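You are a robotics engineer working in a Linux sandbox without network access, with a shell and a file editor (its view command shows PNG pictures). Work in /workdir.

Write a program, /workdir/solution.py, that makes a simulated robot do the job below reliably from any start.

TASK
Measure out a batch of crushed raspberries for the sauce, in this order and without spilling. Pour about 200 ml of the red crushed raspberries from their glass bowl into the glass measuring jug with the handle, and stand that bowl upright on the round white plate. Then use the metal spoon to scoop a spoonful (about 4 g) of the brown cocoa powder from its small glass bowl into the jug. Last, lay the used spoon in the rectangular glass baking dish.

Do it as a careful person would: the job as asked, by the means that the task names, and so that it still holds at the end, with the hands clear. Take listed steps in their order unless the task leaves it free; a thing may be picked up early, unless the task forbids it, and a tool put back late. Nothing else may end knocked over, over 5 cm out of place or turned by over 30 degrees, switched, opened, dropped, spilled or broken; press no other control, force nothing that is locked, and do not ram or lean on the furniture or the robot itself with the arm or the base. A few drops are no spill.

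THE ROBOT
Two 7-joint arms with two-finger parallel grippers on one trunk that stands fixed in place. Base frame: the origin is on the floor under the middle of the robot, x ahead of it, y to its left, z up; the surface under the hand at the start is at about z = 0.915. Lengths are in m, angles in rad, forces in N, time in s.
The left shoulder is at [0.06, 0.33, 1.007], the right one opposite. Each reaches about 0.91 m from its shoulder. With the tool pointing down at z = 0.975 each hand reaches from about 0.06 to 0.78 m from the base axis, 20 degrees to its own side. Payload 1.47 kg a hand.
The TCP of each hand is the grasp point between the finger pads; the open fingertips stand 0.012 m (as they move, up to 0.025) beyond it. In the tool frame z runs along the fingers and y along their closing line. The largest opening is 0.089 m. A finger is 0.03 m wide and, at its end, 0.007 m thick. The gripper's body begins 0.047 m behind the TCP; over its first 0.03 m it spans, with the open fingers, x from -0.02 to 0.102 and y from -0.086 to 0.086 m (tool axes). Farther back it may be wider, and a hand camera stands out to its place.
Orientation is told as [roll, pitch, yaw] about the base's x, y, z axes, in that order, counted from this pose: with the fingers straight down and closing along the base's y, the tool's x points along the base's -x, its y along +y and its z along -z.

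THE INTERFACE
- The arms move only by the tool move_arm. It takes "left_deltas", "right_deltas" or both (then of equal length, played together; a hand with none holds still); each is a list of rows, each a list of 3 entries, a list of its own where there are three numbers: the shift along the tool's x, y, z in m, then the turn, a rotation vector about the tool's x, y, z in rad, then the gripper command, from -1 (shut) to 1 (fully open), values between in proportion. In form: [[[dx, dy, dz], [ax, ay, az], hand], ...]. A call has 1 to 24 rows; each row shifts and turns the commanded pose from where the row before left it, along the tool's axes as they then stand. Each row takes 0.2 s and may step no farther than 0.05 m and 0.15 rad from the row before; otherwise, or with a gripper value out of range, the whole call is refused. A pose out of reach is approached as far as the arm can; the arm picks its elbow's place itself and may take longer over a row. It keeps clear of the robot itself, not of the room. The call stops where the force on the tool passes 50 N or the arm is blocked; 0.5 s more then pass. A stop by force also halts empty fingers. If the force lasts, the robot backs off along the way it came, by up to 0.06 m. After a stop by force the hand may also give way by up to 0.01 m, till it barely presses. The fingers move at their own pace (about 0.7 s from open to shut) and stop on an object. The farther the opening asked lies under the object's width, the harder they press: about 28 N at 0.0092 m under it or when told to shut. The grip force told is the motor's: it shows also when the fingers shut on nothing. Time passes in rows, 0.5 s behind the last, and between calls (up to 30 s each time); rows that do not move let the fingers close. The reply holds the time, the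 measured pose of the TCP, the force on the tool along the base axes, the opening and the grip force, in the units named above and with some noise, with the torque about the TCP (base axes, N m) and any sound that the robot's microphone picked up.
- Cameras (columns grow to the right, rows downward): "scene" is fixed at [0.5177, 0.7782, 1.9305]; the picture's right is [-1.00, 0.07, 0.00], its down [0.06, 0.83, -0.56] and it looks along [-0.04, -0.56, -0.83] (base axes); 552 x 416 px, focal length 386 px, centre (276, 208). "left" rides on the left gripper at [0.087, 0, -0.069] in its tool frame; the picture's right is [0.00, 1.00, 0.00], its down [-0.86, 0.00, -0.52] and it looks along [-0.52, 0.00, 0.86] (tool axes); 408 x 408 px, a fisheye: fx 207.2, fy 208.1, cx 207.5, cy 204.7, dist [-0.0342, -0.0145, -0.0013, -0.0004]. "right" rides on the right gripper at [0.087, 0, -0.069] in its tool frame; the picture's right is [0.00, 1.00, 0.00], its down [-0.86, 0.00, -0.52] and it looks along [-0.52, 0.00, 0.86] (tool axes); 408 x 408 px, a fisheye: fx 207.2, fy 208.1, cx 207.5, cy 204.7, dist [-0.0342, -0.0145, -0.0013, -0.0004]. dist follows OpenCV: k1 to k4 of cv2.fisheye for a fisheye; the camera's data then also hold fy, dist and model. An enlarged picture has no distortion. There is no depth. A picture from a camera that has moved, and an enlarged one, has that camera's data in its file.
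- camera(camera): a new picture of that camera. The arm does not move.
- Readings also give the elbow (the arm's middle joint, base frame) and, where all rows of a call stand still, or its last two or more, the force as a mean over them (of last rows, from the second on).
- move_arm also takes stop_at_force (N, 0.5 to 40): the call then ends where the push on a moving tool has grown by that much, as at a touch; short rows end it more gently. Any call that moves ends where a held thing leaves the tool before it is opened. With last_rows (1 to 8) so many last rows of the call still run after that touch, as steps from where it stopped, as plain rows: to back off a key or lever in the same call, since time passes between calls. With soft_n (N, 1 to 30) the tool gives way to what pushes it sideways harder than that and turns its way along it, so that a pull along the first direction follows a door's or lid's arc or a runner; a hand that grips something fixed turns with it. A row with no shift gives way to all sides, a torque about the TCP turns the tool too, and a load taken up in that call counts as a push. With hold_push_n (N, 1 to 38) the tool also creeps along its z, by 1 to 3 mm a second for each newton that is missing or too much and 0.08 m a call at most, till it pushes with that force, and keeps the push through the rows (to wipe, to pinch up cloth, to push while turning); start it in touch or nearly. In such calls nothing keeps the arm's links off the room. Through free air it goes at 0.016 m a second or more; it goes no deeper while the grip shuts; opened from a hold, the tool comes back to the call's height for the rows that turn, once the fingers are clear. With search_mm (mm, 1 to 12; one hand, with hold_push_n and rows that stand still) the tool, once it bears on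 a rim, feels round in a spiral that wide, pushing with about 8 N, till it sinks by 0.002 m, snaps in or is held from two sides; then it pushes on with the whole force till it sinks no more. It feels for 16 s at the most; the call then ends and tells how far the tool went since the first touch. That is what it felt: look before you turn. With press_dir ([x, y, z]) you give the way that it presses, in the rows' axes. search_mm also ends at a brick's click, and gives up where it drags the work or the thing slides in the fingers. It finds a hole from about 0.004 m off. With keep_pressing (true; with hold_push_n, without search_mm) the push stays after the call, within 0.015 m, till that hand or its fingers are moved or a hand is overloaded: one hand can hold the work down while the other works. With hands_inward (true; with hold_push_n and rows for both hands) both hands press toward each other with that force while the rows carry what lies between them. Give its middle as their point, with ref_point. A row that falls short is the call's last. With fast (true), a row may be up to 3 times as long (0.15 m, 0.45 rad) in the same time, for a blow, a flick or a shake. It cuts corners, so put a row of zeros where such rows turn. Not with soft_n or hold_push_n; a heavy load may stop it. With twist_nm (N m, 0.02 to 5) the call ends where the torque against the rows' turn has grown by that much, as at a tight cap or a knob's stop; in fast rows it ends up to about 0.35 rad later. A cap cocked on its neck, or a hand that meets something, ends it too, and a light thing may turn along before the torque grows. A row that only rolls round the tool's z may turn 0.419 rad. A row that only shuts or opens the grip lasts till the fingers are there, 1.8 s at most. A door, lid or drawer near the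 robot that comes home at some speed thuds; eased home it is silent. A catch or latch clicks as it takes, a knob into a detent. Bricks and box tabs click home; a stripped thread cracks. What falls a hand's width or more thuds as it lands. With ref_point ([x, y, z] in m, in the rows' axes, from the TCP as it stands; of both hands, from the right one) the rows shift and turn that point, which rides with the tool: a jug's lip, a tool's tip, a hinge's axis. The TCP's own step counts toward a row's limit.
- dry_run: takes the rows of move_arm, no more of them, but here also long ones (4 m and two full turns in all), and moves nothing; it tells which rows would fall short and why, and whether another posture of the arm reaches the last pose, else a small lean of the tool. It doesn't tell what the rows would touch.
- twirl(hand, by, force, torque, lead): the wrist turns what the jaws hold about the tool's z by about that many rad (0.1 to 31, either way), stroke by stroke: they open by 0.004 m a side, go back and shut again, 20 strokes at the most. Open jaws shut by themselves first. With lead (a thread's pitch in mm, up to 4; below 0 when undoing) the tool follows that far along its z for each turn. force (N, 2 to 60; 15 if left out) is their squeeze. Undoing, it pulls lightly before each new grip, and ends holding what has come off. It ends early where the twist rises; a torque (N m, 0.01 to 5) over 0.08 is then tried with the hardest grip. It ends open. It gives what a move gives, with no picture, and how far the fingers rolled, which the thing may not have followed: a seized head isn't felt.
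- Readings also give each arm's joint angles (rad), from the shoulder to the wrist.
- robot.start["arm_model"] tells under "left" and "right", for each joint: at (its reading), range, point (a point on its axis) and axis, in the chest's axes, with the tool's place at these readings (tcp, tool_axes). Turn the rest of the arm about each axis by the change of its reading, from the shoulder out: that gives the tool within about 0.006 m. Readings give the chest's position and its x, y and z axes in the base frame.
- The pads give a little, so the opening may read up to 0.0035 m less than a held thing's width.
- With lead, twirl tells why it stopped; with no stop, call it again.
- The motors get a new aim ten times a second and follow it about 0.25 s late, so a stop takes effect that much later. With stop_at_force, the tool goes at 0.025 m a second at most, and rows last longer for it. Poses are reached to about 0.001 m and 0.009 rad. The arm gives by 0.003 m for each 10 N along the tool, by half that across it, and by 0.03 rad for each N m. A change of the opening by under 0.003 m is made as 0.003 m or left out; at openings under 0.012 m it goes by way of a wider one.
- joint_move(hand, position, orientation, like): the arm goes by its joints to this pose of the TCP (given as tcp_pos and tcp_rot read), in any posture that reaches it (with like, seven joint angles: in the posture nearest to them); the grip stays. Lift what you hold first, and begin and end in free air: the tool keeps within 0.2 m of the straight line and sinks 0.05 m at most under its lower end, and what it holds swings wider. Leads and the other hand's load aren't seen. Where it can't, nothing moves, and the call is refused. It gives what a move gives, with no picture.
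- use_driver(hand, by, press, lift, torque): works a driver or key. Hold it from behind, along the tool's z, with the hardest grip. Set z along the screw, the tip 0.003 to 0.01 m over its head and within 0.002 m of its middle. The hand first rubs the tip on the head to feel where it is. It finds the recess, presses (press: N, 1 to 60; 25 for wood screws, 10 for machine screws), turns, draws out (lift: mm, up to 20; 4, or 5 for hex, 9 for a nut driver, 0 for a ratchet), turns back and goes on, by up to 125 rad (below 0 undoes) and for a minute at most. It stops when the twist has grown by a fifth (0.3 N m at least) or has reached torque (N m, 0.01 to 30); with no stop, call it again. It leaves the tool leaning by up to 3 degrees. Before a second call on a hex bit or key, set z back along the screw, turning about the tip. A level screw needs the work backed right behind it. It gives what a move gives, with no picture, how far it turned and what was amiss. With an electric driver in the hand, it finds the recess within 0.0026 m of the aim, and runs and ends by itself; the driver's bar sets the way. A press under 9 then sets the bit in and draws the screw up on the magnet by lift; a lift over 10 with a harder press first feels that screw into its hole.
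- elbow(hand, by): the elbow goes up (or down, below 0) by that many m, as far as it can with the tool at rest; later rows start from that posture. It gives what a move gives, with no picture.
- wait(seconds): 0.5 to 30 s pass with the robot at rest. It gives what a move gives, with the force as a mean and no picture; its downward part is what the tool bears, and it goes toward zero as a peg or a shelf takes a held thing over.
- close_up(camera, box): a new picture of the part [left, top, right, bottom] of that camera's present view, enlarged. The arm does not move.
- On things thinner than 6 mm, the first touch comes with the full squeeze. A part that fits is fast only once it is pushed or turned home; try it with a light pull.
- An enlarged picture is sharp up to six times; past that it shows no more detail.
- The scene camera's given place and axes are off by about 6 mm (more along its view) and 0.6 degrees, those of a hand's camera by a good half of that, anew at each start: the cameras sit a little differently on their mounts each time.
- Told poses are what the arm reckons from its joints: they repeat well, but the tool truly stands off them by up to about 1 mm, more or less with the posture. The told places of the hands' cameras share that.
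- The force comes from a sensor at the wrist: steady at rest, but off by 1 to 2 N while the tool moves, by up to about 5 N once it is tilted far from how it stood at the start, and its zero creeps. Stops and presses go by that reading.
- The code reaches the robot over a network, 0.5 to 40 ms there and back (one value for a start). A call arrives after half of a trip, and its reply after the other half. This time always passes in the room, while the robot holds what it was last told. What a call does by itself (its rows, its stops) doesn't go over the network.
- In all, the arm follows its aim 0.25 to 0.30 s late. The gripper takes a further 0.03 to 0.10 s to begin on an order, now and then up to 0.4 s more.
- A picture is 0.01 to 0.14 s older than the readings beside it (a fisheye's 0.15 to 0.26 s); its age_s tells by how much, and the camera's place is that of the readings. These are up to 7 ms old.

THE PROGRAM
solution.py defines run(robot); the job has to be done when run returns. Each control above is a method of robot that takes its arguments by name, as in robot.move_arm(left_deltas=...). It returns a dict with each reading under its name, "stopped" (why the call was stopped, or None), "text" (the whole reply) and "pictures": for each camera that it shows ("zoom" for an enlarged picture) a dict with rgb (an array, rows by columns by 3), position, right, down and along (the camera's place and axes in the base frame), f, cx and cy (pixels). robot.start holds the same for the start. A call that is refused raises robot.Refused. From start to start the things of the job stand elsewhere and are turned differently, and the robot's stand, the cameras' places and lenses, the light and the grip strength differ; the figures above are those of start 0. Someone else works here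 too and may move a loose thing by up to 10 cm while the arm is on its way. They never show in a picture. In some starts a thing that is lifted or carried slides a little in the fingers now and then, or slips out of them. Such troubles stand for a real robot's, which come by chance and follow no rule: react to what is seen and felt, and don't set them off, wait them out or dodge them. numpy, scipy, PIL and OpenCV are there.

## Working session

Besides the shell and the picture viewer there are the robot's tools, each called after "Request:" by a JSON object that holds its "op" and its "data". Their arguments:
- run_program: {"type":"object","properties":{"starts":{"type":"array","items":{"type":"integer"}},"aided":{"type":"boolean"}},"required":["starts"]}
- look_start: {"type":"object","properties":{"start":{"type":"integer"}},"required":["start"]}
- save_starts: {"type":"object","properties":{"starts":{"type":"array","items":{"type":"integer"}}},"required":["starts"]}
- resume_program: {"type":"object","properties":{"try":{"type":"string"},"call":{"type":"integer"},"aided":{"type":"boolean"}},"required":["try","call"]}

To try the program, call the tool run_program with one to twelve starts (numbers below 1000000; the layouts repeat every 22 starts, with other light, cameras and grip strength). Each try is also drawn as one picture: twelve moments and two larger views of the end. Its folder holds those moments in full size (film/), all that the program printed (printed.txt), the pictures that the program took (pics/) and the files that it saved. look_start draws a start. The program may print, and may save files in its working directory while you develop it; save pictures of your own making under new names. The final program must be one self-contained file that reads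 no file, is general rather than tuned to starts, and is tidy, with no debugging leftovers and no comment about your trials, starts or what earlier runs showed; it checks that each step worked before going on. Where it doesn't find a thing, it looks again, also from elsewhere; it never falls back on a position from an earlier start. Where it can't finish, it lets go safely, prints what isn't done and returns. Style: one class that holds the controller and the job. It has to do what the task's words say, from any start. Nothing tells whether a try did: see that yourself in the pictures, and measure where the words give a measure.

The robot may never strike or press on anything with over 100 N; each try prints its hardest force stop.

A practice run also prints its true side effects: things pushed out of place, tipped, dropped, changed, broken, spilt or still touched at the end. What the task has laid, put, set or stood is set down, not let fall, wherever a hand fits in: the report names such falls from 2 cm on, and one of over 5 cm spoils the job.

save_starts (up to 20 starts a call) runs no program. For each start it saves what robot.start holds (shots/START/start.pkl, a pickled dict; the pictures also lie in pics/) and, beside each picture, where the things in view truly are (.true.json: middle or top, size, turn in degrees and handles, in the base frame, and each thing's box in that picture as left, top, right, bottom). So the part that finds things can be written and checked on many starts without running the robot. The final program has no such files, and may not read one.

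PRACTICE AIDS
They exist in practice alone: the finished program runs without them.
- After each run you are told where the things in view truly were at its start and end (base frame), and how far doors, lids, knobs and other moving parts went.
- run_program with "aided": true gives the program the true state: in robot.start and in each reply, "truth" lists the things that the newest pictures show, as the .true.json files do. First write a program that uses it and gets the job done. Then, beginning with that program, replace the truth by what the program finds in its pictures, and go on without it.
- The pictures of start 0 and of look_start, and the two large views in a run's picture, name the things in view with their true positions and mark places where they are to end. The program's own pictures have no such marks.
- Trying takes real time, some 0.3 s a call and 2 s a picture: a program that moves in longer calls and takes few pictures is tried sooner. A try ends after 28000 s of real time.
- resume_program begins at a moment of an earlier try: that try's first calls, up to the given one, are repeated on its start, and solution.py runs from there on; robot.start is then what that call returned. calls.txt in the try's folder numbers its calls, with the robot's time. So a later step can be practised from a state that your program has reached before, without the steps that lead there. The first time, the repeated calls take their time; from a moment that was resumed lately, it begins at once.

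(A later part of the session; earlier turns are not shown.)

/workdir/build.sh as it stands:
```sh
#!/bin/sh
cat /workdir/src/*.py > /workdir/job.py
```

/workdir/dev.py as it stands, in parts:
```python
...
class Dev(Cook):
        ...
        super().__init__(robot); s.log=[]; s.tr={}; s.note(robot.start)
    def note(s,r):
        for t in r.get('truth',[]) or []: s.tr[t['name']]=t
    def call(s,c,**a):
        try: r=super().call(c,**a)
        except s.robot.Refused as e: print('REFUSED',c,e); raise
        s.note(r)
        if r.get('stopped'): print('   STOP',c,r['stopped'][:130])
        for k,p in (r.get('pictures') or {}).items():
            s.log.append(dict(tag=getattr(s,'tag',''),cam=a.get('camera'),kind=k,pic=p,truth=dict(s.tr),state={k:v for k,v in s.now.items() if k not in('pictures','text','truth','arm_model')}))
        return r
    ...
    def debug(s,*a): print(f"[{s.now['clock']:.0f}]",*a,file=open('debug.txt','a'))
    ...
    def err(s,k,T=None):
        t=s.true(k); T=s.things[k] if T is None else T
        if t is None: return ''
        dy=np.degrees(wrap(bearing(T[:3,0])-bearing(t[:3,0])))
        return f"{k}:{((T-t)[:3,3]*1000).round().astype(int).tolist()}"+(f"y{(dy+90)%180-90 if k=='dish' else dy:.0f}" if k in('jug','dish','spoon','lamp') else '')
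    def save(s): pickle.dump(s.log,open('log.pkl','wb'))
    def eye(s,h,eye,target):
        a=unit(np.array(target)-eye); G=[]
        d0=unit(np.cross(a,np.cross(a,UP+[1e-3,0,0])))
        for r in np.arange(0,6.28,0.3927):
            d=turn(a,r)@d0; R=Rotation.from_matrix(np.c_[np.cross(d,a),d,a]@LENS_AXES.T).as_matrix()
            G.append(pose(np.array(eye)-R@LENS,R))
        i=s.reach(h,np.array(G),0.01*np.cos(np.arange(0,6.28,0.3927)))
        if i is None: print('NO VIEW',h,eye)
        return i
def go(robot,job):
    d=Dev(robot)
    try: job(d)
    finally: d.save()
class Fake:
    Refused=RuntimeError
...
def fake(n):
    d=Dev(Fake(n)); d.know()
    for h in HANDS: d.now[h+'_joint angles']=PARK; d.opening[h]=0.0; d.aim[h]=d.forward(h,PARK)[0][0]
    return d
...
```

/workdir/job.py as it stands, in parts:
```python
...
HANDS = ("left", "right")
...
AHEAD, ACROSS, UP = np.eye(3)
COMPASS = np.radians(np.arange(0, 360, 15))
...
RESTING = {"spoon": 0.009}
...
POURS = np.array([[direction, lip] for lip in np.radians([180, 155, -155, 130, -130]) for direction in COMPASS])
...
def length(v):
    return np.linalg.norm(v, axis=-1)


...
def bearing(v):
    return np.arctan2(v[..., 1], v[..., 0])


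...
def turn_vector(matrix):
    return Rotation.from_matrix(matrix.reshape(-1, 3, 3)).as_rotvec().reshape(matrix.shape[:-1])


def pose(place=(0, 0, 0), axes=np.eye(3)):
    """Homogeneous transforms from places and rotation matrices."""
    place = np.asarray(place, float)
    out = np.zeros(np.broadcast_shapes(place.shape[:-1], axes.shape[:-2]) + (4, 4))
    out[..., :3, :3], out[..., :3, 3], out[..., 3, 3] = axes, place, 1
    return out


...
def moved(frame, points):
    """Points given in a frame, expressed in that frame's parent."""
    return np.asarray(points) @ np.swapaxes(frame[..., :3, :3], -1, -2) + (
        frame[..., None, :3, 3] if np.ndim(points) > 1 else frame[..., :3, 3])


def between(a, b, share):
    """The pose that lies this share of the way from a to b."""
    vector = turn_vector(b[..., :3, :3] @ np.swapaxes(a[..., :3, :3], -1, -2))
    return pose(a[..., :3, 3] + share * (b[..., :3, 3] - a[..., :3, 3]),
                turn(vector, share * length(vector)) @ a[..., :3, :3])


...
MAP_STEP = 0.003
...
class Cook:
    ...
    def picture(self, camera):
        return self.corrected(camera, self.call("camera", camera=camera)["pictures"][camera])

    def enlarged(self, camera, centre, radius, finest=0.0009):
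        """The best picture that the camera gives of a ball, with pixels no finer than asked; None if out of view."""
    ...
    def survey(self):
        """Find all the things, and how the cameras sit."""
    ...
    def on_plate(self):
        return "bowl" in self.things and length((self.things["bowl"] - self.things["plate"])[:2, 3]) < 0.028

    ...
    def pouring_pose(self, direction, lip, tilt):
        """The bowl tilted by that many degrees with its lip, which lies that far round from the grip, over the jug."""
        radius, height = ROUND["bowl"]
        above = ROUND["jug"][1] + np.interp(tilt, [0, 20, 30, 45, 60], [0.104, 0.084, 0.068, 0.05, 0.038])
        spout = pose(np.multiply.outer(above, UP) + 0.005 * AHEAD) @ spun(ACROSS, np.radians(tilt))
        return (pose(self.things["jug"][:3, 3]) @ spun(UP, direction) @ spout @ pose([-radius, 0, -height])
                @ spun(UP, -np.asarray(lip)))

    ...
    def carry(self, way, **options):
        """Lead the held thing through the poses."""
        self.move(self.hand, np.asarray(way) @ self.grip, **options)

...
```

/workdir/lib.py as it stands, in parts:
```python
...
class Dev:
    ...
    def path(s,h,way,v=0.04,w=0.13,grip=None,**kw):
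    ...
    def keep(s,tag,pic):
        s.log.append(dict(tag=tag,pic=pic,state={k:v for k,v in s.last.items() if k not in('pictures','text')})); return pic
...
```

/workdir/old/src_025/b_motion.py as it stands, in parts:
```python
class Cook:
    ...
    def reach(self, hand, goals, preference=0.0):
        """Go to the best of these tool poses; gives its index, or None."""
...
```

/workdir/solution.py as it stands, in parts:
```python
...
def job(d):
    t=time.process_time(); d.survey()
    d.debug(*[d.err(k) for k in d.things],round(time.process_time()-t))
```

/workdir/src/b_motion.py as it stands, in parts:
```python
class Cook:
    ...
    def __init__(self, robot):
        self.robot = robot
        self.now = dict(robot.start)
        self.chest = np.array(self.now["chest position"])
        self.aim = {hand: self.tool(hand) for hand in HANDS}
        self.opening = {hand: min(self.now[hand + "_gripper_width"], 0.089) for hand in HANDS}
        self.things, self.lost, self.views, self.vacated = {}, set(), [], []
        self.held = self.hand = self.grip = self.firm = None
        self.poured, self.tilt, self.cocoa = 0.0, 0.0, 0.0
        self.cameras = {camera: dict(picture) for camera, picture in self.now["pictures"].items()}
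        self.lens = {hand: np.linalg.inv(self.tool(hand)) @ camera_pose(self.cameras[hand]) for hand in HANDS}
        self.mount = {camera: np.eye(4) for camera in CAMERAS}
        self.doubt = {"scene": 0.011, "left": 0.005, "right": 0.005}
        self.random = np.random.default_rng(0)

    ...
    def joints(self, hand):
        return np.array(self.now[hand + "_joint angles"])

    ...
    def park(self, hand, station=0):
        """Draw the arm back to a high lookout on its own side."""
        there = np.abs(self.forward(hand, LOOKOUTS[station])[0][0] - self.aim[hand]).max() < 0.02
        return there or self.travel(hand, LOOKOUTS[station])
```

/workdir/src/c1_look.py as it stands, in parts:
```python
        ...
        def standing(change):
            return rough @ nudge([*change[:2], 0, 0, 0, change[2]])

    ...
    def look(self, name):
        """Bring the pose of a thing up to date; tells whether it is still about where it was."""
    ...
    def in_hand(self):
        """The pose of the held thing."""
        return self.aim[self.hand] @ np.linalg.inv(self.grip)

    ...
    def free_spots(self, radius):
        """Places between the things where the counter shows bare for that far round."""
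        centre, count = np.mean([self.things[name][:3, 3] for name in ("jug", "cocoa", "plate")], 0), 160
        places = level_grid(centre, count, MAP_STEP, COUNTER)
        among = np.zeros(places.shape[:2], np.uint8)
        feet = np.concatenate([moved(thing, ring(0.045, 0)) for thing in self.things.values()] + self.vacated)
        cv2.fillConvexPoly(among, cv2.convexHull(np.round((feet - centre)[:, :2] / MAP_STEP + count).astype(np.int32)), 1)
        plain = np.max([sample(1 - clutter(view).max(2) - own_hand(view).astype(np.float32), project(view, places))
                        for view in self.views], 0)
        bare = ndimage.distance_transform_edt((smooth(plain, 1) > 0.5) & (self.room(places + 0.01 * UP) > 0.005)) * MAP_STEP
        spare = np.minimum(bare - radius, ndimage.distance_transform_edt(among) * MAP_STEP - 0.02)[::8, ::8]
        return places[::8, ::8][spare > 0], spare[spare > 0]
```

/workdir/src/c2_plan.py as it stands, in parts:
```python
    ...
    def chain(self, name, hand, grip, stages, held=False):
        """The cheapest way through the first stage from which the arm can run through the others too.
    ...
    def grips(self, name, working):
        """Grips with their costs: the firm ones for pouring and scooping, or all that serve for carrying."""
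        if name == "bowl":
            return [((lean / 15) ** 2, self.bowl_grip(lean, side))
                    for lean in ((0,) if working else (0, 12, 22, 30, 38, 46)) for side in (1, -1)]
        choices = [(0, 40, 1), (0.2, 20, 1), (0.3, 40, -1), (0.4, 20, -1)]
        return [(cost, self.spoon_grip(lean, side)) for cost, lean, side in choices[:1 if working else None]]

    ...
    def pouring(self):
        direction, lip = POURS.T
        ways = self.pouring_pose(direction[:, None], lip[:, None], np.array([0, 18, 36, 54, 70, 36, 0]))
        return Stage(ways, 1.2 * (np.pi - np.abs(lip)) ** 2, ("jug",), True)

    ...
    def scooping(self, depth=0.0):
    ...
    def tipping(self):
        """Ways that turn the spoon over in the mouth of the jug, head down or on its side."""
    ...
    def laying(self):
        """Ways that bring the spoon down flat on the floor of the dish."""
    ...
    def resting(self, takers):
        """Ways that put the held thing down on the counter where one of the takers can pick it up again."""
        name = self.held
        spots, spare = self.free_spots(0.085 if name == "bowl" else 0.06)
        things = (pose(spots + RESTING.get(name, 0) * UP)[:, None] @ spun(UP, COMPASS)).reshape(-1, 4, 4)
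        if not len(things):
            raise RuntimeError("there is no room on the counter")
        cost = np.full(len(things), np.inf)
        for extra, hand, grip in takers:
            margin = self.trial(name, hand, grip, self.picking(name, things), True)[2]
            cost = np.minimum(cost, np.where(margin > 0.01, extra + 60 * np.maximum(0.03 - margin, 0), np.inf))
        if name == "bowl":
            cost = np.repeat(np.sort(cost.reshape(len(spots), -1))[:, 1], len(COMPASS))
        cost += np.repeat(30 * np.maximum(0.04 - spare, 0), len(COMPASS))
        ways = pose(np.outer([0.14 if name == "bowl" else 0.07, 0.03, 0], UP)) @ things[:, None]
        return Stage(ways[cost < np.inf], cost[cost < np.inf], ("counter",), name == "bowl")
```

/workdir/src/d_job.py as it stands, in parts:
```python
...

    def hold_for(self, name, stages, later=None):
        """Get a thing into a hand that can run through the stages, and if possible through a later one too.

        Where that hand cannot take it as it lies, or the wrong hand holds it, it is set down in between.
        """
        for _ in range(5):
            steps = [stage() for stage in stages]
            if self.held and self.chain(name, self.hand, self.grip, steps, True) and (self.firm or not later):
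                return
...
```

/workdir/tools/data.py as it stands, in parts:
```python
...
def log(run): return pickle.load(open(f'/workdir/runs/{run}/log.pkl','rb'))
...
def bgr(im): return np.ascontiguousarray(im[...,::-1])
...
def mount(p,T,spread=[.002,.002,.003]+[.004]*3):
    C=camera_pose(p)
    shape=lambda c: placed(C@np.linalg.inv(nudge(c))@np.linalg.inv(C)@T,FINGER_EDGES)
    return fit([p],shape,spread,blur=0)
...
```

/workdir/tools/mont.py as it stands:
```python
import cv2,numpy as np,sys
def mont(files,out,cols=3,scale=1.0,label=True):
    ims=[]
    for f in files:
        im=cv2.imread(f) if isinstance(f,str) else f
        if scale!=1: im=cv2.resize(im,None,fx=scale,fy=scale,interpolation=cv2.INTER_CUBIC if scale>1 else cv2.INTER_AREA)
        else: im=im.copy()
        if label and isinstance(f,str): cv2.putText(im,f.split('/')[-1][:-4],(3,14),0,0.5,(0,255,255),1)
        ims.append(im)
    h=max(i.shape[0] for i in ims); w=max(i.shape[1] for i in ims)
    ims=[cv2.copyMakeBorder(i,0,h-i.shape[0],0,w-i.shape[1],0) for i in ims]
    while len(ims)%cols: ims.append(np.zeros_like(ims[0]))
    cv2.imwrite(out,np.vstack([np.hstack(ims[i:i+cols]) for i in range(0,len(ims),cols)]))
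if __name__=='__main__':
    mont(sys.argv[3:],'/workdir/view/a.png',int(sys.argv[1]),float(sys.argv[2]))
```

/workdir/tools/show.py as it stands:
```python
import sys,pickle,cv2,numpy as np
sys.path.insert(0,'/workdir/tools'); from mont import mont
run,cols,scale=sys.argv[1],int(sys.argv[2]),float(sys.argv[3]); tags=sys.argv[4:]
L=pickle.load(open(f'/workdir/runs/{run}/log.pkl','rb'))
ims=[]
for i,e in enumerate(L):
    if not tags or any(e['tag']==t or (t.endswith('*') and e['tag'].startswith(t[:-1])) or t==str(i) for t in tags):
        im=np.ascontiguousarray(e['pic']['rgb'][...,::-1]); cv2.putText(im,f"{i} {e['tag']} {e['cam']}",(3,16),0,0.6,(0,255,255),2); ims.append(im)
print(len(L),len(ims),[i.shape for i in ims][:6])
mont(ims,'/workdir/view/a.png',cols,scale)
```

```bash
cd /workdir && python - <<'EOF'
p='src/d_job.py'; s=open(p).read()
a=s.index('    def hold_for(')
s=s[:a]+'''    def takers(self, name, stages, later):
        """The best hands and grips for the stages, each with its cost and the stages that it can run through."""
        takers = []
        for extra, grip in self.grips(name, bool(later)):
            for hand in HANDS:
                for steps, more in [(stages + later, 0)] + [(stages, 6)] * bool(later):
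                    wanted = not takers or extra + more < takers[0][0] + (7 if later else 1.5)
                    plan = wanted and self.chain(name, hand, grip, steps)
                    if plan:
                        takers = sorted(takers + [(plan[0] + extra + more, hand, grip, steps)], key=lambda taker: taker[0])
                        break
        if not takers:
            raise RuntimeError(f"the place for the {name} is out of reach")
        return takers[:4]

    def hold_for(self, name, stages, later=()):
        """Get a thing into a hand that can run through the stages, and if possible through the later ones too.

        Where that hand cannot take it as it lies, or the wrong hand holds it, it is set down in between.
        """
        ready = self.held and self.chain(name, self.hand, self.grip, [stage() for stage in stages], True)
        detour = 3 if name == "spoon" else 20
        for _ in range(7):
            if self.held and ready:
                return
            if not self.held:
                self.look_round()
            takers = self.takers(name, [stage() for stage in stages], [stage() for stage in later])
            if self.held:
                resting, detour = self.resting(takers), 20
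                self.put_down(resting.ways[self.bring(None, lambda: resting)])
                self.park(self.hand)
                self.look(name)
                continue
            movers = [(takers[0][0] + detour + extra, hand, grip, [])
                      for extra, grip in self.grips(name, name == "bowl") for hand in HANDS]
            lifting, best = self.lifting(name), (np.inf,)
            for cost, hand, grip, steps in takers + movers:
                plan = cost < best[0] and self.chain(name, hand, grip, [lifting] + steps)
                if plan and cost + 0.5 * plan[0] < best[0]:
                    best = cost + 0.5 * plan[0], bool(steps), hand, grip, lifting.ways[plan[1], 1], plan[2]
            if len(best) == 1:
                raise RuntimeError(f"the {name} is out of reach")
            ready = best[1]
            self.pick_up(name, *best[2:])
        raise RuntimeError(f"the {name} could not be taken")
'''
open(p,'w').write(s)
p='src/b_motion.py'; s=open(p).read()
s=s.replace("self.held = self.hand = self.grip = self.firm = None","self.held = self.hand = self.grip = None")
open(p,'w').write(s)
p='src/c2_plan.py'; s=open(p).read()
s=s.replace("for extra, hand, grip in takers:","for extra, hand, grip, _ in takers:")
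open(p,'w').write(s)
p='src/c1_look.py'; s=open(p).read()
s=s.replace('''        spare = np.minimum(bare - radius, ndimage.distance_transform_edt(among) * MAP_STEP - 0.02)[::8, ::8]
        return places[::8, ::8][spare > 0], spare[spare > 0]
''','''        spare = np.minimum(bare - radius, ndimage.distance_transform_edt(among) * MAP_STEP - 0.02)
        spots = []
        while spare.max() > 0 and len(spots) < 40:
            at = np.unravel_index(spare.argmax(), spare.shape)
            spots.append([*places[at], spare[at]])
            spare[length(places - places[at]) < 0.035] = 0
        return np.reshape(spots, (-1, 4))
''').replace('''"""Places between the things where the counter shows bare for that far round."""''','''"""Places between the things where the counter shows bare for that far round, each with its room to spare."""''')
open(p,'w').write(s)
p='src/c2_plan.py'; s=open(p).read()
s=s.replace('''        spots, spare = self.free_spots(0.085 if name == "bowl" else 0.06)
        things = (pose(spots + RESTING''','''        spots = self.free_spots(0.085 if name == "bowl" else 0.06)
        things = (pose(spots[:, :3] + RESTING''').replace("np.maximum(0.04 - spare, 0), len(COMPASS))","np.maximum(0.04 - spots[:, 3], 0), len(COMPASS))")
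open(p,'w').write(s)

p='dev.py'; s=open(p).read()
a=s.index("    def save(s)")
s=s[:a]+'''    def true3(s,k):
        t=s.tr.get(dict(bowl='empty glass bowl',spoon='spoon')[k])
        if t is None: return ''
        T=s.in_hand(); c=moved(T,[0,0,0.0395 if k=='bowl' else 0])
        return f"err={((c-t['centre'])*1000).round(1)} tilt est {np.degrees(np.arccos(np.clip(T[2,2],-1,1))):.1f} true {t['tilt']}"
    def examine(s,name,guess,half):
        s.tag='ex_'+name; r=super().examine(name,guess,half)
        s.debug('  examine',name,half,round(float(r[0]),2),s.err(name,r[1]),'shift',(length((r[1]-guess)[:3,3])*1000).round()); return r
    def look_in_hand(s):
        s.tag='ih_'+s.held; g=s.grip; super().look_in_hand(); c=g@np.linalg.inv(s.grip)
        s.debug('  in hand',s.held,s.true3(s.held),'turned',np.degrees(turn_vector(c[:3,:3])).round(1),'w',s.now[s.hand+'_gripper_width'])
    def look_round(s): s.tag='round'; super().look_round()
    def pick_up(s,name,hand,grip,thing,posture):
        s.debug('pick',name,hand,'tool z',(grip[:3,2]).round(2),'x',grip[:3,0].round(2),'yaw',np.degrees(bearing(thing[:3,0])).round()); super().pick_up(name,hand,grip,thing,posture)
        s.debug('  picked',s.held,s.now[hand+'_gripper_width'],s.now[hand+'_gripper_force'],s.held and s.true3(name))
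    def put_down(s,way):
        n=s.held; s.debug('put',n,way[-1][:3,3],np.degrees(bearing(way[-1][:3,0])).round()); super().put_down(way); s.debug('  put done',s.err(n))
    def takers(s,*a):
        t=time.process_time(); r=super().takers(*a); s.debug('takers',[(round(float(c),1),h,g[:3,2].round(2).tolist(),len(st)) for c,h,g,st in r],f'{time.process_time()-t:.1f}s'); return r
    def bring(s,target,*a):
        s.debug('bring',target); r=super().bring(target,*a); s.debug('  way',r); return r
    def free_spots(s,r):
        o=super().free_spots(r); s.debug('  spots',len(o),o[:4].round(3).tolist()); return o
    def travel(s,hand,goal):
        r=super().travel(hand,goal)
        if not r or np.abs(s.joints(hand)-goal).max()>0.25: s.debug('  travel',hand,r,(s.joints(hand)-goal).round(2))
        return r
'''+s[a:]
s=s.replace("        if r.get('stopped'): print('   STOP',c,r['stopped'][:130])","        if r.get('stopped'): s.debug('   STOP',c,r['stopped'][:130])")
s=s.replace("""        for k,p in (r.get('pictures') or {}).items():
            s.log""","""        for k,p in (r.get('pictures') or {}).items() if s.keep(getattr(s,'tag','')) else ():
            s.log""")
s=s.replace("    def note(s,r):","    keep=staticmethod(lambda tag: True)\n    def note(s,r):")
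s=s.replace("    def eye(s,h,eye,target):",open('old/reach.txt').read()+"    def eye(s,h,eye,target):")
s=s.replace("""    try: job(d)
""","""    try: job(d)
    except RuntimeError as e: print('FAIL',e); d.debug('FAIL',e)
""")
open(p,'w').write(s)
EOF
./build.sh
cat > tools/t23.py <<'EOF'
import sys; sys.path.insert(0,'/workdir')
from dev import *
Dev.debug=lambda s,*a:None
def show(T): return [(round(float(c),1),h[0],int(round(np.degrees(np.arcsin(abs(g[1,2] if nm=='bowl' else g[0,2]))))),len(st)) for c,h,g,st in T]
for n in map(int,sys.argv[1:]):
    d=fake(n); t=time.process_time(); o=f'{n:2d} '
    for nm,st,la in (('bowl',[d.pouring()],[d.standing()]),('bowl',[d.standing()],[]),('spoon',[d.scooping(),d.tipping()],[d.laying()]),('spoon',[d.laying()],[])):
        if nm=='spoon': d.things['bowl']=pose(UP*0.006)@d.things['plate']
        try: o+=' | '+str(show(d.takers(nm,st,la))[:2])
        except RuntimeError as e: o+=' | NONE'
    print(o,'%.0fs'%(time.process_time()-t),flush=True)
EOF
cd tools && export OMP_NUM_THREADS=1 OPENBLAS_NUM_THREADS=1 && (python t23.py 0 1 2 3 4 5 6 7 8 9 10 > /tmp/a.txt & python t23.py 11 12 13 14 15 16 17 18 19 20 21 > /tmp/b.txt; wait; cat /tmp/a.txt /tmp/b.txt)
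```

```text
 0  | [(0.2, 'l', 0, 2), (0.4, 'l', 0, 2)] | [(0.0, 'l', 0, 1), (0.1, 'l', 0, 1)] | [(0.4, 'l', 40, 3), (6.4, 'r', 40, 2)] | [(0.0, 'l', 40, 1), (0.2, 'l', 20, 1)] 3s
 1  | [(1.8, 'l', 0, 2), (1.8, 'l', 0, 2)] | [(0.7, 'l', 0, 1), (0.7, 'l', 0, 1)] | [(0.9, 'r', 40, 3)] | [(0.0, 'l', 40, 1), (0.2, 'l', 20, 1)] 2s
 2  | [(0.3, 'l', 0, 2), (0.4, 'r', 0, 2)] | [(0.0, 'l', 0, 1), (0.0, 'r', 0, 1)] | [(0.4, 'l', 40, 3), (1.5, 'r', 40, 3)] | [(0.0, 'l', 40, 1), (0.2, 'l', 20, 1)] 3s
 3  | [(0.3, 'l', 0, 2), (0.4, 'l', 0, 2)] | [(0.0, 'l', 0, 1), (0.1, 'r', 0, 1)] | [(2.4, 'r', 40, 3)] | [(0.1, 'l', 40, 1), (0.2, 'l', 20, 1)] 3s
 4  | [(0.3, 'l', 0, 2), (0.3, 'l', 0, 2)] | [(0.0, 'l', 0, 1), (0.1, 'l', 0, 1)] | [(0.4, 'l', 40, 3), (6.4, 'r', 40, 2)] | [(0.0, 'l', 40, 1), (0.2, 'l', 20, 1)] 3s
 5  | [(6.0, 'r', 0, 1), (6.1, 'r', 0, 1)] | [(1.9, 'r', 12, 1), (1.9, 'r', 12, 1)] | [(0.4, 'r', 40, 3)] | [(0.1, 'l', 40, 1), (0.1, 'r', 40, 1)] 2s
 6  | [(6.0, 'r', 0, 1), (6.1, 'r', 0, 1)] | [(5.2, 'r', 30, 1), (5.3, 'r', 30, 1)] | [(1.2, 'r', 40, 3)] | [(0.1, 'l', 40, 1), (0.2, 'l', 20, 1)] 2s
 7  | [(6.0, 'r', 0, 1), (6.1, 'r', 0, 1)] | [(3.4, 'l', 22, 1), (3.4, 'l', 22, 1)] | [(0.5, 'r', 40, 3)] | [(0.1, 'l', 40, 1), (0.1, 'r', 40, 1)] 2s
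 8  | [(0.5, 'r', 0, 2), (0.5, 'r', 0, 2)] | [(0.1, 'l', 0, 1), (0.1, 'r', 0, 1)] | [(0.5, 'r', 40, 3)] | [(0.0, 'l', 40, 1), (0.1, 'r', 40, 1)] 2s
 9  | [(1.8, 'l', 0, 2), (1.8, 'l', 0, 2)] | [(0.6, 'l', 0, 1), (0.7, 'l', 0, 1)] | [(0.7, 'r', 40, 3)] | [(0.1, 'l', 40, 1), (0.1, 'r', 40, 1)] 2s
10  | [(0.2, 'r', 0, 2), (0.3, 'r', 0, 2)] | [(0.0, 'r', 0, 1), (0.0, 'r', 0, 1)] | [(0.6, 'r', 40, 3)] | [(0.1, 'l', 40, 1), (0.1, 'r', 40, 1)] 2s
11  | [(6.0, 'r', 0, 1), (6.1, 'r', 0, 1)] | [(7.1, 'r', 38, 1), (7.1, 'r', 38, 1)] | [(2.4, 'r', 40, 3)] | [(0.0, 'l', 40, 1), (0.2, 'l', 20, 1)] 2s
12  | [(0.4, 'r', 0, 2), (0.4, 'l', 0, 2)] | [(0.0, 'l', 0, 1), (0.1, 'r', 0, 1)] | [(1.5, 'r', 40, 3)] | [(0.1, 'l', 40, 1), (0.2, 'l', 20, 1)] 3s
13  | [(0.5, 'l', 0, 2), (0.5, 'r', 0, 2)] | [(0.0, 'l', 0, 1), (0.1, 'l', 0, 1)] | [(0.9, 'r', 40, 3)] | [(0.1, 'l', 40, 1), (0.2, 'l', 20, 1)] 2s
14  | [(6.0, 'r', 0, 1), (6.1, 'r', 0, 1)] | [(1.9, 'l', 12, 1), (1.9, 'l', 12, 1)] | [(1.8, 'r', 40, 3)] | [(0.1, 'l', 40, 1), (0.2, 'l', 20, 1)] 2s
15  | [(0.3, 'l', 0, 2), (0.4, 'l', 0, 2)] | [(0.0, 'l', 0, 1), (0.1, 'l', 0, 1)] | [(0.4, 'l', 40, 3), (6.4, 'r', 40, 2)] | [(0.1, 'l', 40, 1), (0.2, 'l', 20, 1)] 3s
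16  | [(6.0, 'r', 0, 1), (6.1, 'r', 0, 1)] | [(3.4, 'l', 22, 1), (3.8, 'l', 22, 1)] | [(0.4, 'l', 40, 3), (6.4, 'r', 40, 2)] | [(0.0, 'l', 40, 1), (0.2, 'l', 20, 1)] 3s
17  | [(1.7, 'r', 0, 2), (1.7, 'r', 0, 2)] | [(1.2, 'r', 0, 1), (1.3, 'r', 0, 1)] | [(0.7, 'r', 40, 3)] | [(0.1, 'l', 40, 1), (0.2, 'l', 20, 1)] 2s
18  | [(0.7, 'l', 0, 2), (0.7, 'l', 0, 2)] | [(0.1, 'l', 0, 1), (0.1, 'l', 0, 1)] | [(1.5, 'r', 40, 3)] | [(0.0, 'l', 40, 1), (0.2, 'l', 20, 1)] 2s
19  | [(6.0, 'r', 0, 1), (6.1, 'r', 0, 1)] | [(7.1, 'l', 38, 1), (7.1, 'l', 38, 1)] | [(2.1, 'r', 40, 3)] | [(0.1, 'l', 40, 1), (0.2, 'l', 20, 1)] 2s
20  | [(0.4, 'r', 0, 2), (0.4, 'r', 0, 2)] | [(0.0, 'r', 0, 1), (0.1, 'l', 0, 1)] | [(0.9, 'r', 40, 3)] | [(0.1, 'l', 40, 1), (0.2, 'l', 20, 1)] 2s
21  | [(1.3, 'l', 0, 2), (1.3, 'l', 0, 2)] | [(0.7, 'l', 0, 1), (0.7, 'l', 0, 1)] | [(0.5, 'r', 40, 3)] | [(0.1, 'r', 40, 1), (0.2, 'l', 20, 1)] 2s
```

```bash
cd /workdir && cat > solution.py <<'EOF'
import sys; sys.path.insert(0,'/workdir')
from dev import *
def run(robot): go(robot,job)
def job(d):
    d.survey()
    d.debug(*[d.err(k) for k in d.things], 'scene mount',d.mount['scene'][:3,3],turn_vector(d.mount['scene'][:3,:3]))
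    d.hold_for("bowl",[d.pouring],[d.standing])
    direction,lip=POURS[d.bring("jug",d.pouring,[d.standing])]
    other=HANDS[d.hand=='left']; J=d.things['jug'][:3,3]
    def pics(tag):
        d.tag=tag
        for c in (other,'scene'): d.enlarged(c,J+0.03*UP,0.1,0.0001)
        d.picture(d.hand)
    pics('L0')
    last=0
    for tilt in (30,40,44,48,52,55):
        d.carry(d.pouring_pose(direction,lip,np.linspace(last,tilt,2+(tilt-last)//6)[1:]),spin=0.3 if tilt==30 else 0.1,speed=0.08); last=tilt
        if tilt>30: d.call('wait',seconds=6)
        pics(f'L{tilt}'); d.debug(tilt,d.true3('bowl'))
    d.carry(d.pouring_pose(direction,lip,np.linspace(last,0,8)[1:]),spin=0.4,speed=0.1); pics('Lend')
    d.debug('stand')
    i=d.bring('plate',d.standing); d.put_down(d.standing().ways[i]); d.park(d.hand); d.look('bowl'); d.debug(d.on_plate())
EOF
```

```text
(no output)
```

Request:
{"op": "run_program", "data": {"starts": [0,8], "aided": true}}

```text
start 0: the program ran to its end; ended at 127 s after 117 calls; force stops 0; side effects: spare bowl is still touched; picture: runs/026_start0/film.png
truly, at the start (base frame, m): empty glass bowl middle [0.483, 0.183, 0.955], turned 89.0 degrees; glass measuring jug middle [0.384, -0.058, 0.972], turned 85.0 degrees; side plate middle [0.758, 0.149, 0.925], turned 93.0 degrees; spoon middle [0.477, -0.284, 0.924], turned -81.0 degrees; small bowl of cocoa middle [0.631, -0.032, 0.94], turned -6.0 degrees; glass baking dish middle [0.478, 0.482, 0.941], turned -5.0 degrees
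truly, at the end (base frame, m): empty glass bowl middle [0.7, 0.171, 1.011], turned 131.0 degrees; glass measuring jug middle [0.384, -0.058, 0.972], turned 85.0 degrees; side plate middle [0.758, 0.149, 0.925], turned 93.0 degrees; spoon middle [0.477, -0.284, 0.924], turned -81.0 degrees; small bowl of cocoa middle [0.631, -0.032, 0.94], turned -6.0 degrees; glass baking dish middle [0.478, 0.482, 0.941], turned -5.0 degrees; dish cloth middle [0.823, -0.138, 0.918], its own corners [[0.934, -0.252, 0.92], [0.939, -0.035, 0.918], [0.719, -0.028, 0.918], [0.714, -0.246, 0.918]], 100% lying open
truly, parts that move: baking drawer slides from 0 (shut) to 390 (open) mm: 0 at the start, 0 to 0 on the way, 0 at the end; bowl drawer slides from 0 (shut) to 390 (open) mm: 0 at the start, 0 to 0 on the way, 0 at the end
FAIL the plate is out of sight

start 8: the program ran to its end; ended at 138 s after 121 calls; force stops 0; side effects: spare bowl is still touched; picture: runs/026_start8/film.png
truly, at the start (base frame, m): empty glass bowl middle [0.55, 0.05, 0.955], turned 90.0 degrees; glass measuring jug middle [0.463, -0.261, 0.972], turned -120.0 degrees; side plate middle [0.806, 0.001, 0.925], turned 91.0 degrees; spoon middle [0.628, -0.439, 0.924], turned -89.0 degrees; small bowl of cocoa middle [0.685, -0.254, 0.94], turned -82.0 degrees; glass baking dish middle [0.491, 0.365, 0.941], turned 88.0 degrees
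truly, at the end (base frame, m): empty glass bowl middle [0.747, -0.026, 1.01], turned 105.0 degrees; glass measuring jug middle [0.521, -0.311, 0.972], turned -122.0 degrees; side plate middle [0.806, 0.001, 0.925], turned 91.0 degrees; spoon middle [0.628, -0.439, 0.924], turned -89.0 degrees; small bowl of cocoa middle [0.685, -0.254, 0.94], turned -82.0 degrees; glass baking dish middle [0.491, 0.365, 0.941], turned 88.0 degrees; dish cloth middle [0.873, -0.288, 0.918], its own corners [[0.984, -0.402, 0.92], [0.989, -0.184, 0.918], [0.769, -0.178, 0.918], [0.764, -0.396, 0.918]], 100% lying open; baking drawer middle [0.594, 0.225, 0.778], slid to 0.0 (shut 0.0, open 0.39)
truly, parts that move: baking drawer slides from 0 (shut) to 390 (open) mm: 0 at the start, 0 to 0 on the way, 0 at the end; bowl drawer slides from 0 (shut) to 390 (open) mm: 0 at the start, 0 to 0 on the way, 0 at the end
FAIL the plate is out of sight
```

```bash
cd /workdir && cat runs/026_start0/debug.txt runs/026_start8/debug.txt; cd tools; python show.py 026_start0 6 0.7 'L*'
```

```text
[26]   travel left True [ 0.49 -0.03 -0.33  0.01 -0.11 -0.17  0.06]
[34]   travel right True [ 0.58 -0.05 -0.39  0.02 -0.14 -0.2   0.08]
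[35]   examine bowl 0.025 3.42 bowl:[0, 1, 0] shift 5.0
[35]   examine cocoa 0.025 3.38 cocoa:[-1, 3, 0] shift 5.0
[35]   examine plate 0.025 3.17 plate:[0, 2, 0] shift 3.0
[35]   examine jug 0.025 2.52 jug:[0, 2, 0]y-1 shift 6.0
[35]   examine lamp 0.025 2.51 lamp:[-8, 5, 0]y-8 shift 8.0
[35]   examine dish 0.025 1.49 dish:[-2, 1, 0]y1 shift 10.0
[35]   examine dish 0.025 0.44 dish:[512, -676, 0]y-86 shift 6.0
[35]   examine spoon 0.025 1.37 spoon:[3, 2, 0]y3 shift 2.0
[35] bowl:[0, 1, 0] cocoa:[-1, 3, 0] plate:[0, 2, 0] jug:[0, 2, 0]y-1 lamp:[-8, 5, 0]y-8 dish:[-2, 1, 0]y1 spoon:[3, 2, 0]y3 scene mount [0.0002 0.001  0.0053] [-0.0021  0.0033  0.0067]
[35] takers [(0.2, 'left', [-0.29, 0.0, -0.96], 2), (0.4, 'left', [-0.29, 0.0, -0.96], 2), (6.0, 'right', [-0.29, 0.0, -0.96], 1), (6.1, 'right', [-0.29, 0.0, -0.96], 1)] 1.1s
[35] pick bowl left tool z [-0.29  0.   -0.96] x [ 0. -1.  0.] yaw 60.0
[58]   travel left True [-0.33  0.01  0.36 -0.   -0.04 -0.01  0.03]
[58]   examine bowl 0.12 2.02 bowl:[-2, 2, 0] shift 3.0
[60]   examine bowl 0.12 1.79 bowl:[-3, 2, 0] shift 1.0
[70]   picked bowl 0.0081 28.1 err=[3.  2.7 6.5] tilt est 0.0 true 1
[70] bring jug
[70]   in hand bowl err=[-3.3  3.5 -0.9] tilt est 1.4 true 1 turned [ 1.2 -0.7  0. ] w 0.0081
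[74]   examine jug 0.12 1.2 jug:[-4, -1, 0]y1 shift 4.0
[74]   in hand bowl err=[-3.7  0.9 -0.6] tilt est 1.4 true 1 turned [-0.5  1.3  0. ] w 0.0081
[74]   way 15
[77] 30 err=[-1.6  2.4 -2.5] tilt est 30.0 true 30
[86] 40 err=[-1.8  2.2 -3. ] tilt est 40.0 true 40
[94] 44 err=[-1.3  2.7 -3.4] tilt est 44.0 true 44
[102] 48 err=[-1.   2.  -2.8] tilt est 48.0 true 48
[110] 52 err=[-1.1  2.9 -3. ] tilt est 52.0 true 52
[118] 55 err=[-0.8  2.2 -3. ] tilt est 55.0 true 55
[121] stand
[121] bring plate
[121]   in hand bowl err=[-3.1 -0.4 -0.9] tilt est 0.7 true 1 turned [-0.6 -0.3 -0. ] w 0.0081
[127]   examine plate 0.12 0.29 plate:[-34, -60, 0] shift 71.0
[127]   examine plate 0.02 0.33 plate:[-35, -59, 0] shift 2.0
[127] FAIL the plate is out of sight
[28]   travel left True [ 0.61 -0.06 -0.41  0.02 -0.15 -0.22  0.08]
[36]   travel right True [ 0.63 -0.06 -0.42  0.02 -0.15 -0.22  0.09]
[37]   examine bowl 0.025 3.37 bowl:[-1, -2, 0] shift 5.0
[37]   examine cocoa 0.025 3.51 cocoa:[-1, -1, 0] shift 7.0
[37]   examine plate 0.025 3.58 plate:[-2, -1, 0] shift 2.0
[37]   examine jug 0.025 1.99 jug:[0, -3, 0]y-0 shift 3.0
[37]   examine lamp 0.025 2.68 lamp:[4, -2, 0]y8 shift 5.0
[37]   examine dish 0.025 1.95 dish:[0, -3, 0]y-1 shift 1.0
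[37]   examine spoon 0.025 2.39 spoon:[-1, -1, 0]y1 shift 1.0
[37] bowl:[-1, -2, 0] cocoa:[-1, -1, 0] plate:[-2, -1, 0] jug:[0, -3, 0]y-0 lamp:[4, -2, 0]y8 dish:[0, -3, 0]y-1 spoon:[-1, -1, 0]y1 scene mount [ 0.0021  0.004  -0.0013] [-0.003   0.0023 -0.0073]
[37] takers [(0.4, 'right', [-0.29, 0.0, -0.96], 2), (0.5, 'right', [-0.29, 0.0, -0.96], 2)] 1.0s
[37] pick bowl right tool z [-0.29  0.   -0.96] x [ 0. -1.  0.] yaw 180.0
[61]   travel right True [-0.76  0.02  0.79 -0.01 -0.06  0.02  0.05]
[62]   examine bowl 0.12 2.75 bowl:[-2, 0, 0] shift 2.0
[63]   examine bowl 0.12 2.57 bowl:[-2, 0, 0] shift 1.0
[73]   picked bowl 0.0044 25.9 err=[-0.5  0.2 -1.5] tilt est 0.0 true 1
[73] bring jug
[73]   in hand bowl err=[ 0.7  0.1 -2.1] tilt est 2.9 true 1 turned [-0.6  2.8 -0. ] w 0.0044
[78]   examine jug 0.12 1.28 jug:[-1, -1, 0]y2 shift 74.0
[78]   examine jug 0.02 1.43 jug:[-1, -2, 0]y1 shift 0.0
[78]   in hand bowl err=[ 1.2 -0.5 -0.8] tilt est 1.2 true 2 turned [ 0.8 -0.9  0. ] w 0.0044
[84]   examine jug 0.12 1.25 jug:[-2, 0, 0]y1 shift 1.0
[84]   in hand bowl err=[ 0.  -0.8 -0.1] tilt est 0.5 true 1 turned [ 0.1 -0.5 -0. ] w 0.0044
[84]   way 20
[88] 30 err=[-0.2  0.1 -0.5] tilt est 30.0 true 30
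[97] 40 err=[ 0.4  0.5 -1. ] tilt est 40.0 true 41
[106] 44 err=[ 0.4 -0.3 -1.4] tilt est 44.0 true 44
[114] 48 err=[ 0.6  0.5 -0.8] tilt est 48.0 true 48
[122] 52 err=[ 0.1  1.  -1. ] tilt est 52.0 true 52
[129] 55 err=[ 0.3  0.9 -1. ] tilt est 55.0 true 55
[133] stand
[133] bring plate
[133]   in hand bowl err=[ 0.4 -0.4 -0.3] tilt est 0.9 true 1 turned [ 0.4 -0.7  0. ] w 0.0044
[138]   examine plate 0.12 0.07 plate:[0, 0, 0] shift 2.0
[138] FAIL the plate is out of sight
81 24 [(408, 408, 3), (416, 552, 3), (408, 408, 3), (408, 408, 3), (416, 552, 3), (408, 408, 3)]
```

View /workdir/view/a.png

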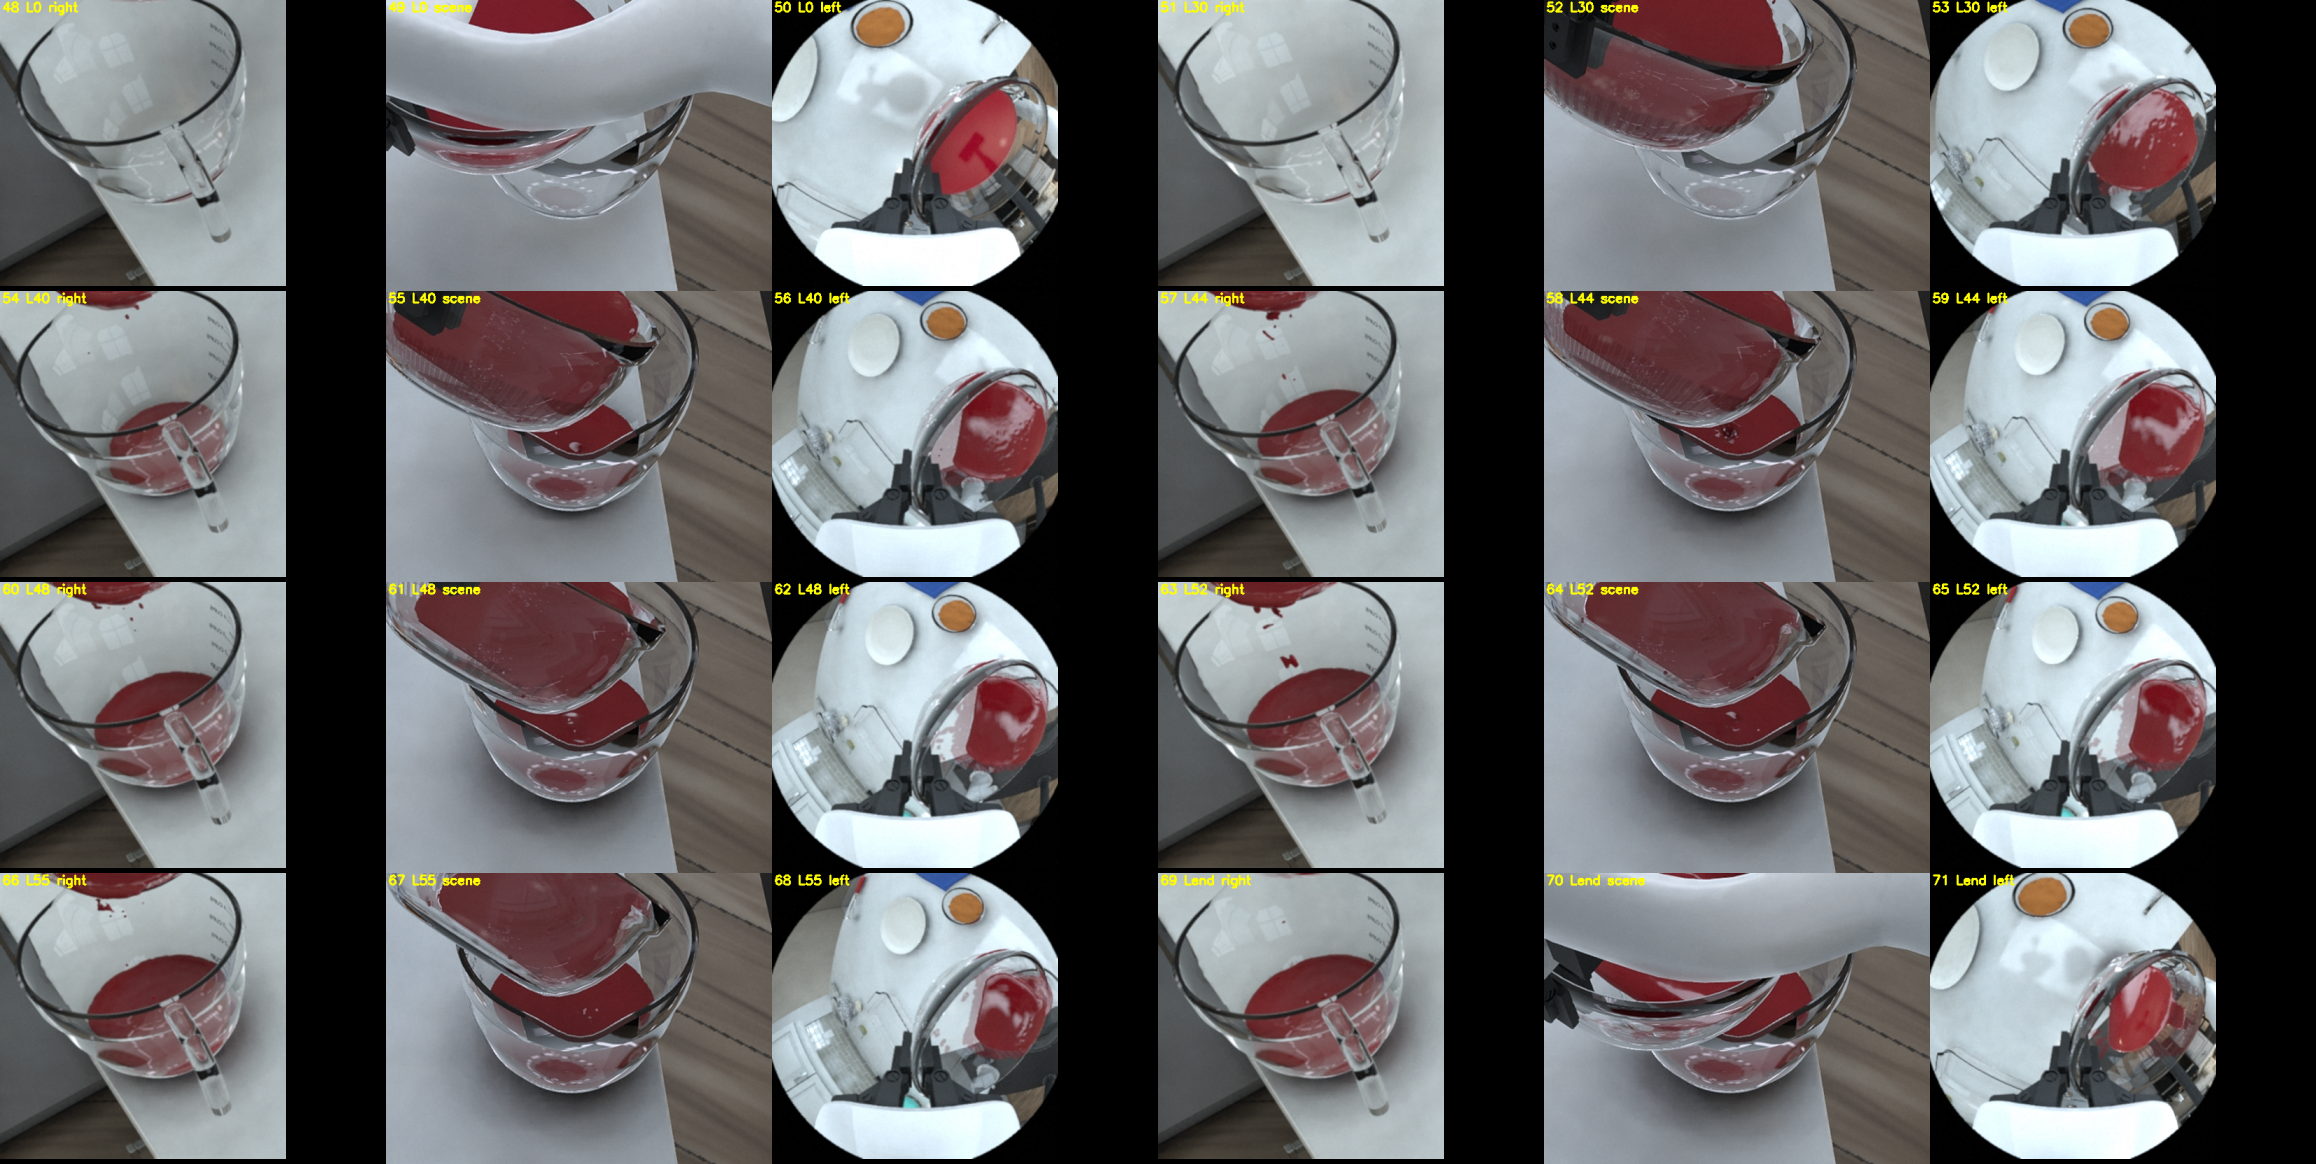

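```bash
cd /workdir/tools; python - <<'EOF'
from data import *
ims=[]
for n in (0,8):
    L=log(f'026_start{n}'); E=[e for e in L if e['tag']=='ex_plate'][3:6]+[e for e in L if e['tag']=='ex_jug'][3:6]
    ims+=[bgr(e['pic']['rgb']) for e in E]
mont(ims,'/workdir/view/a.png',6,0.7)
EOF
```

```text
(no output)
```

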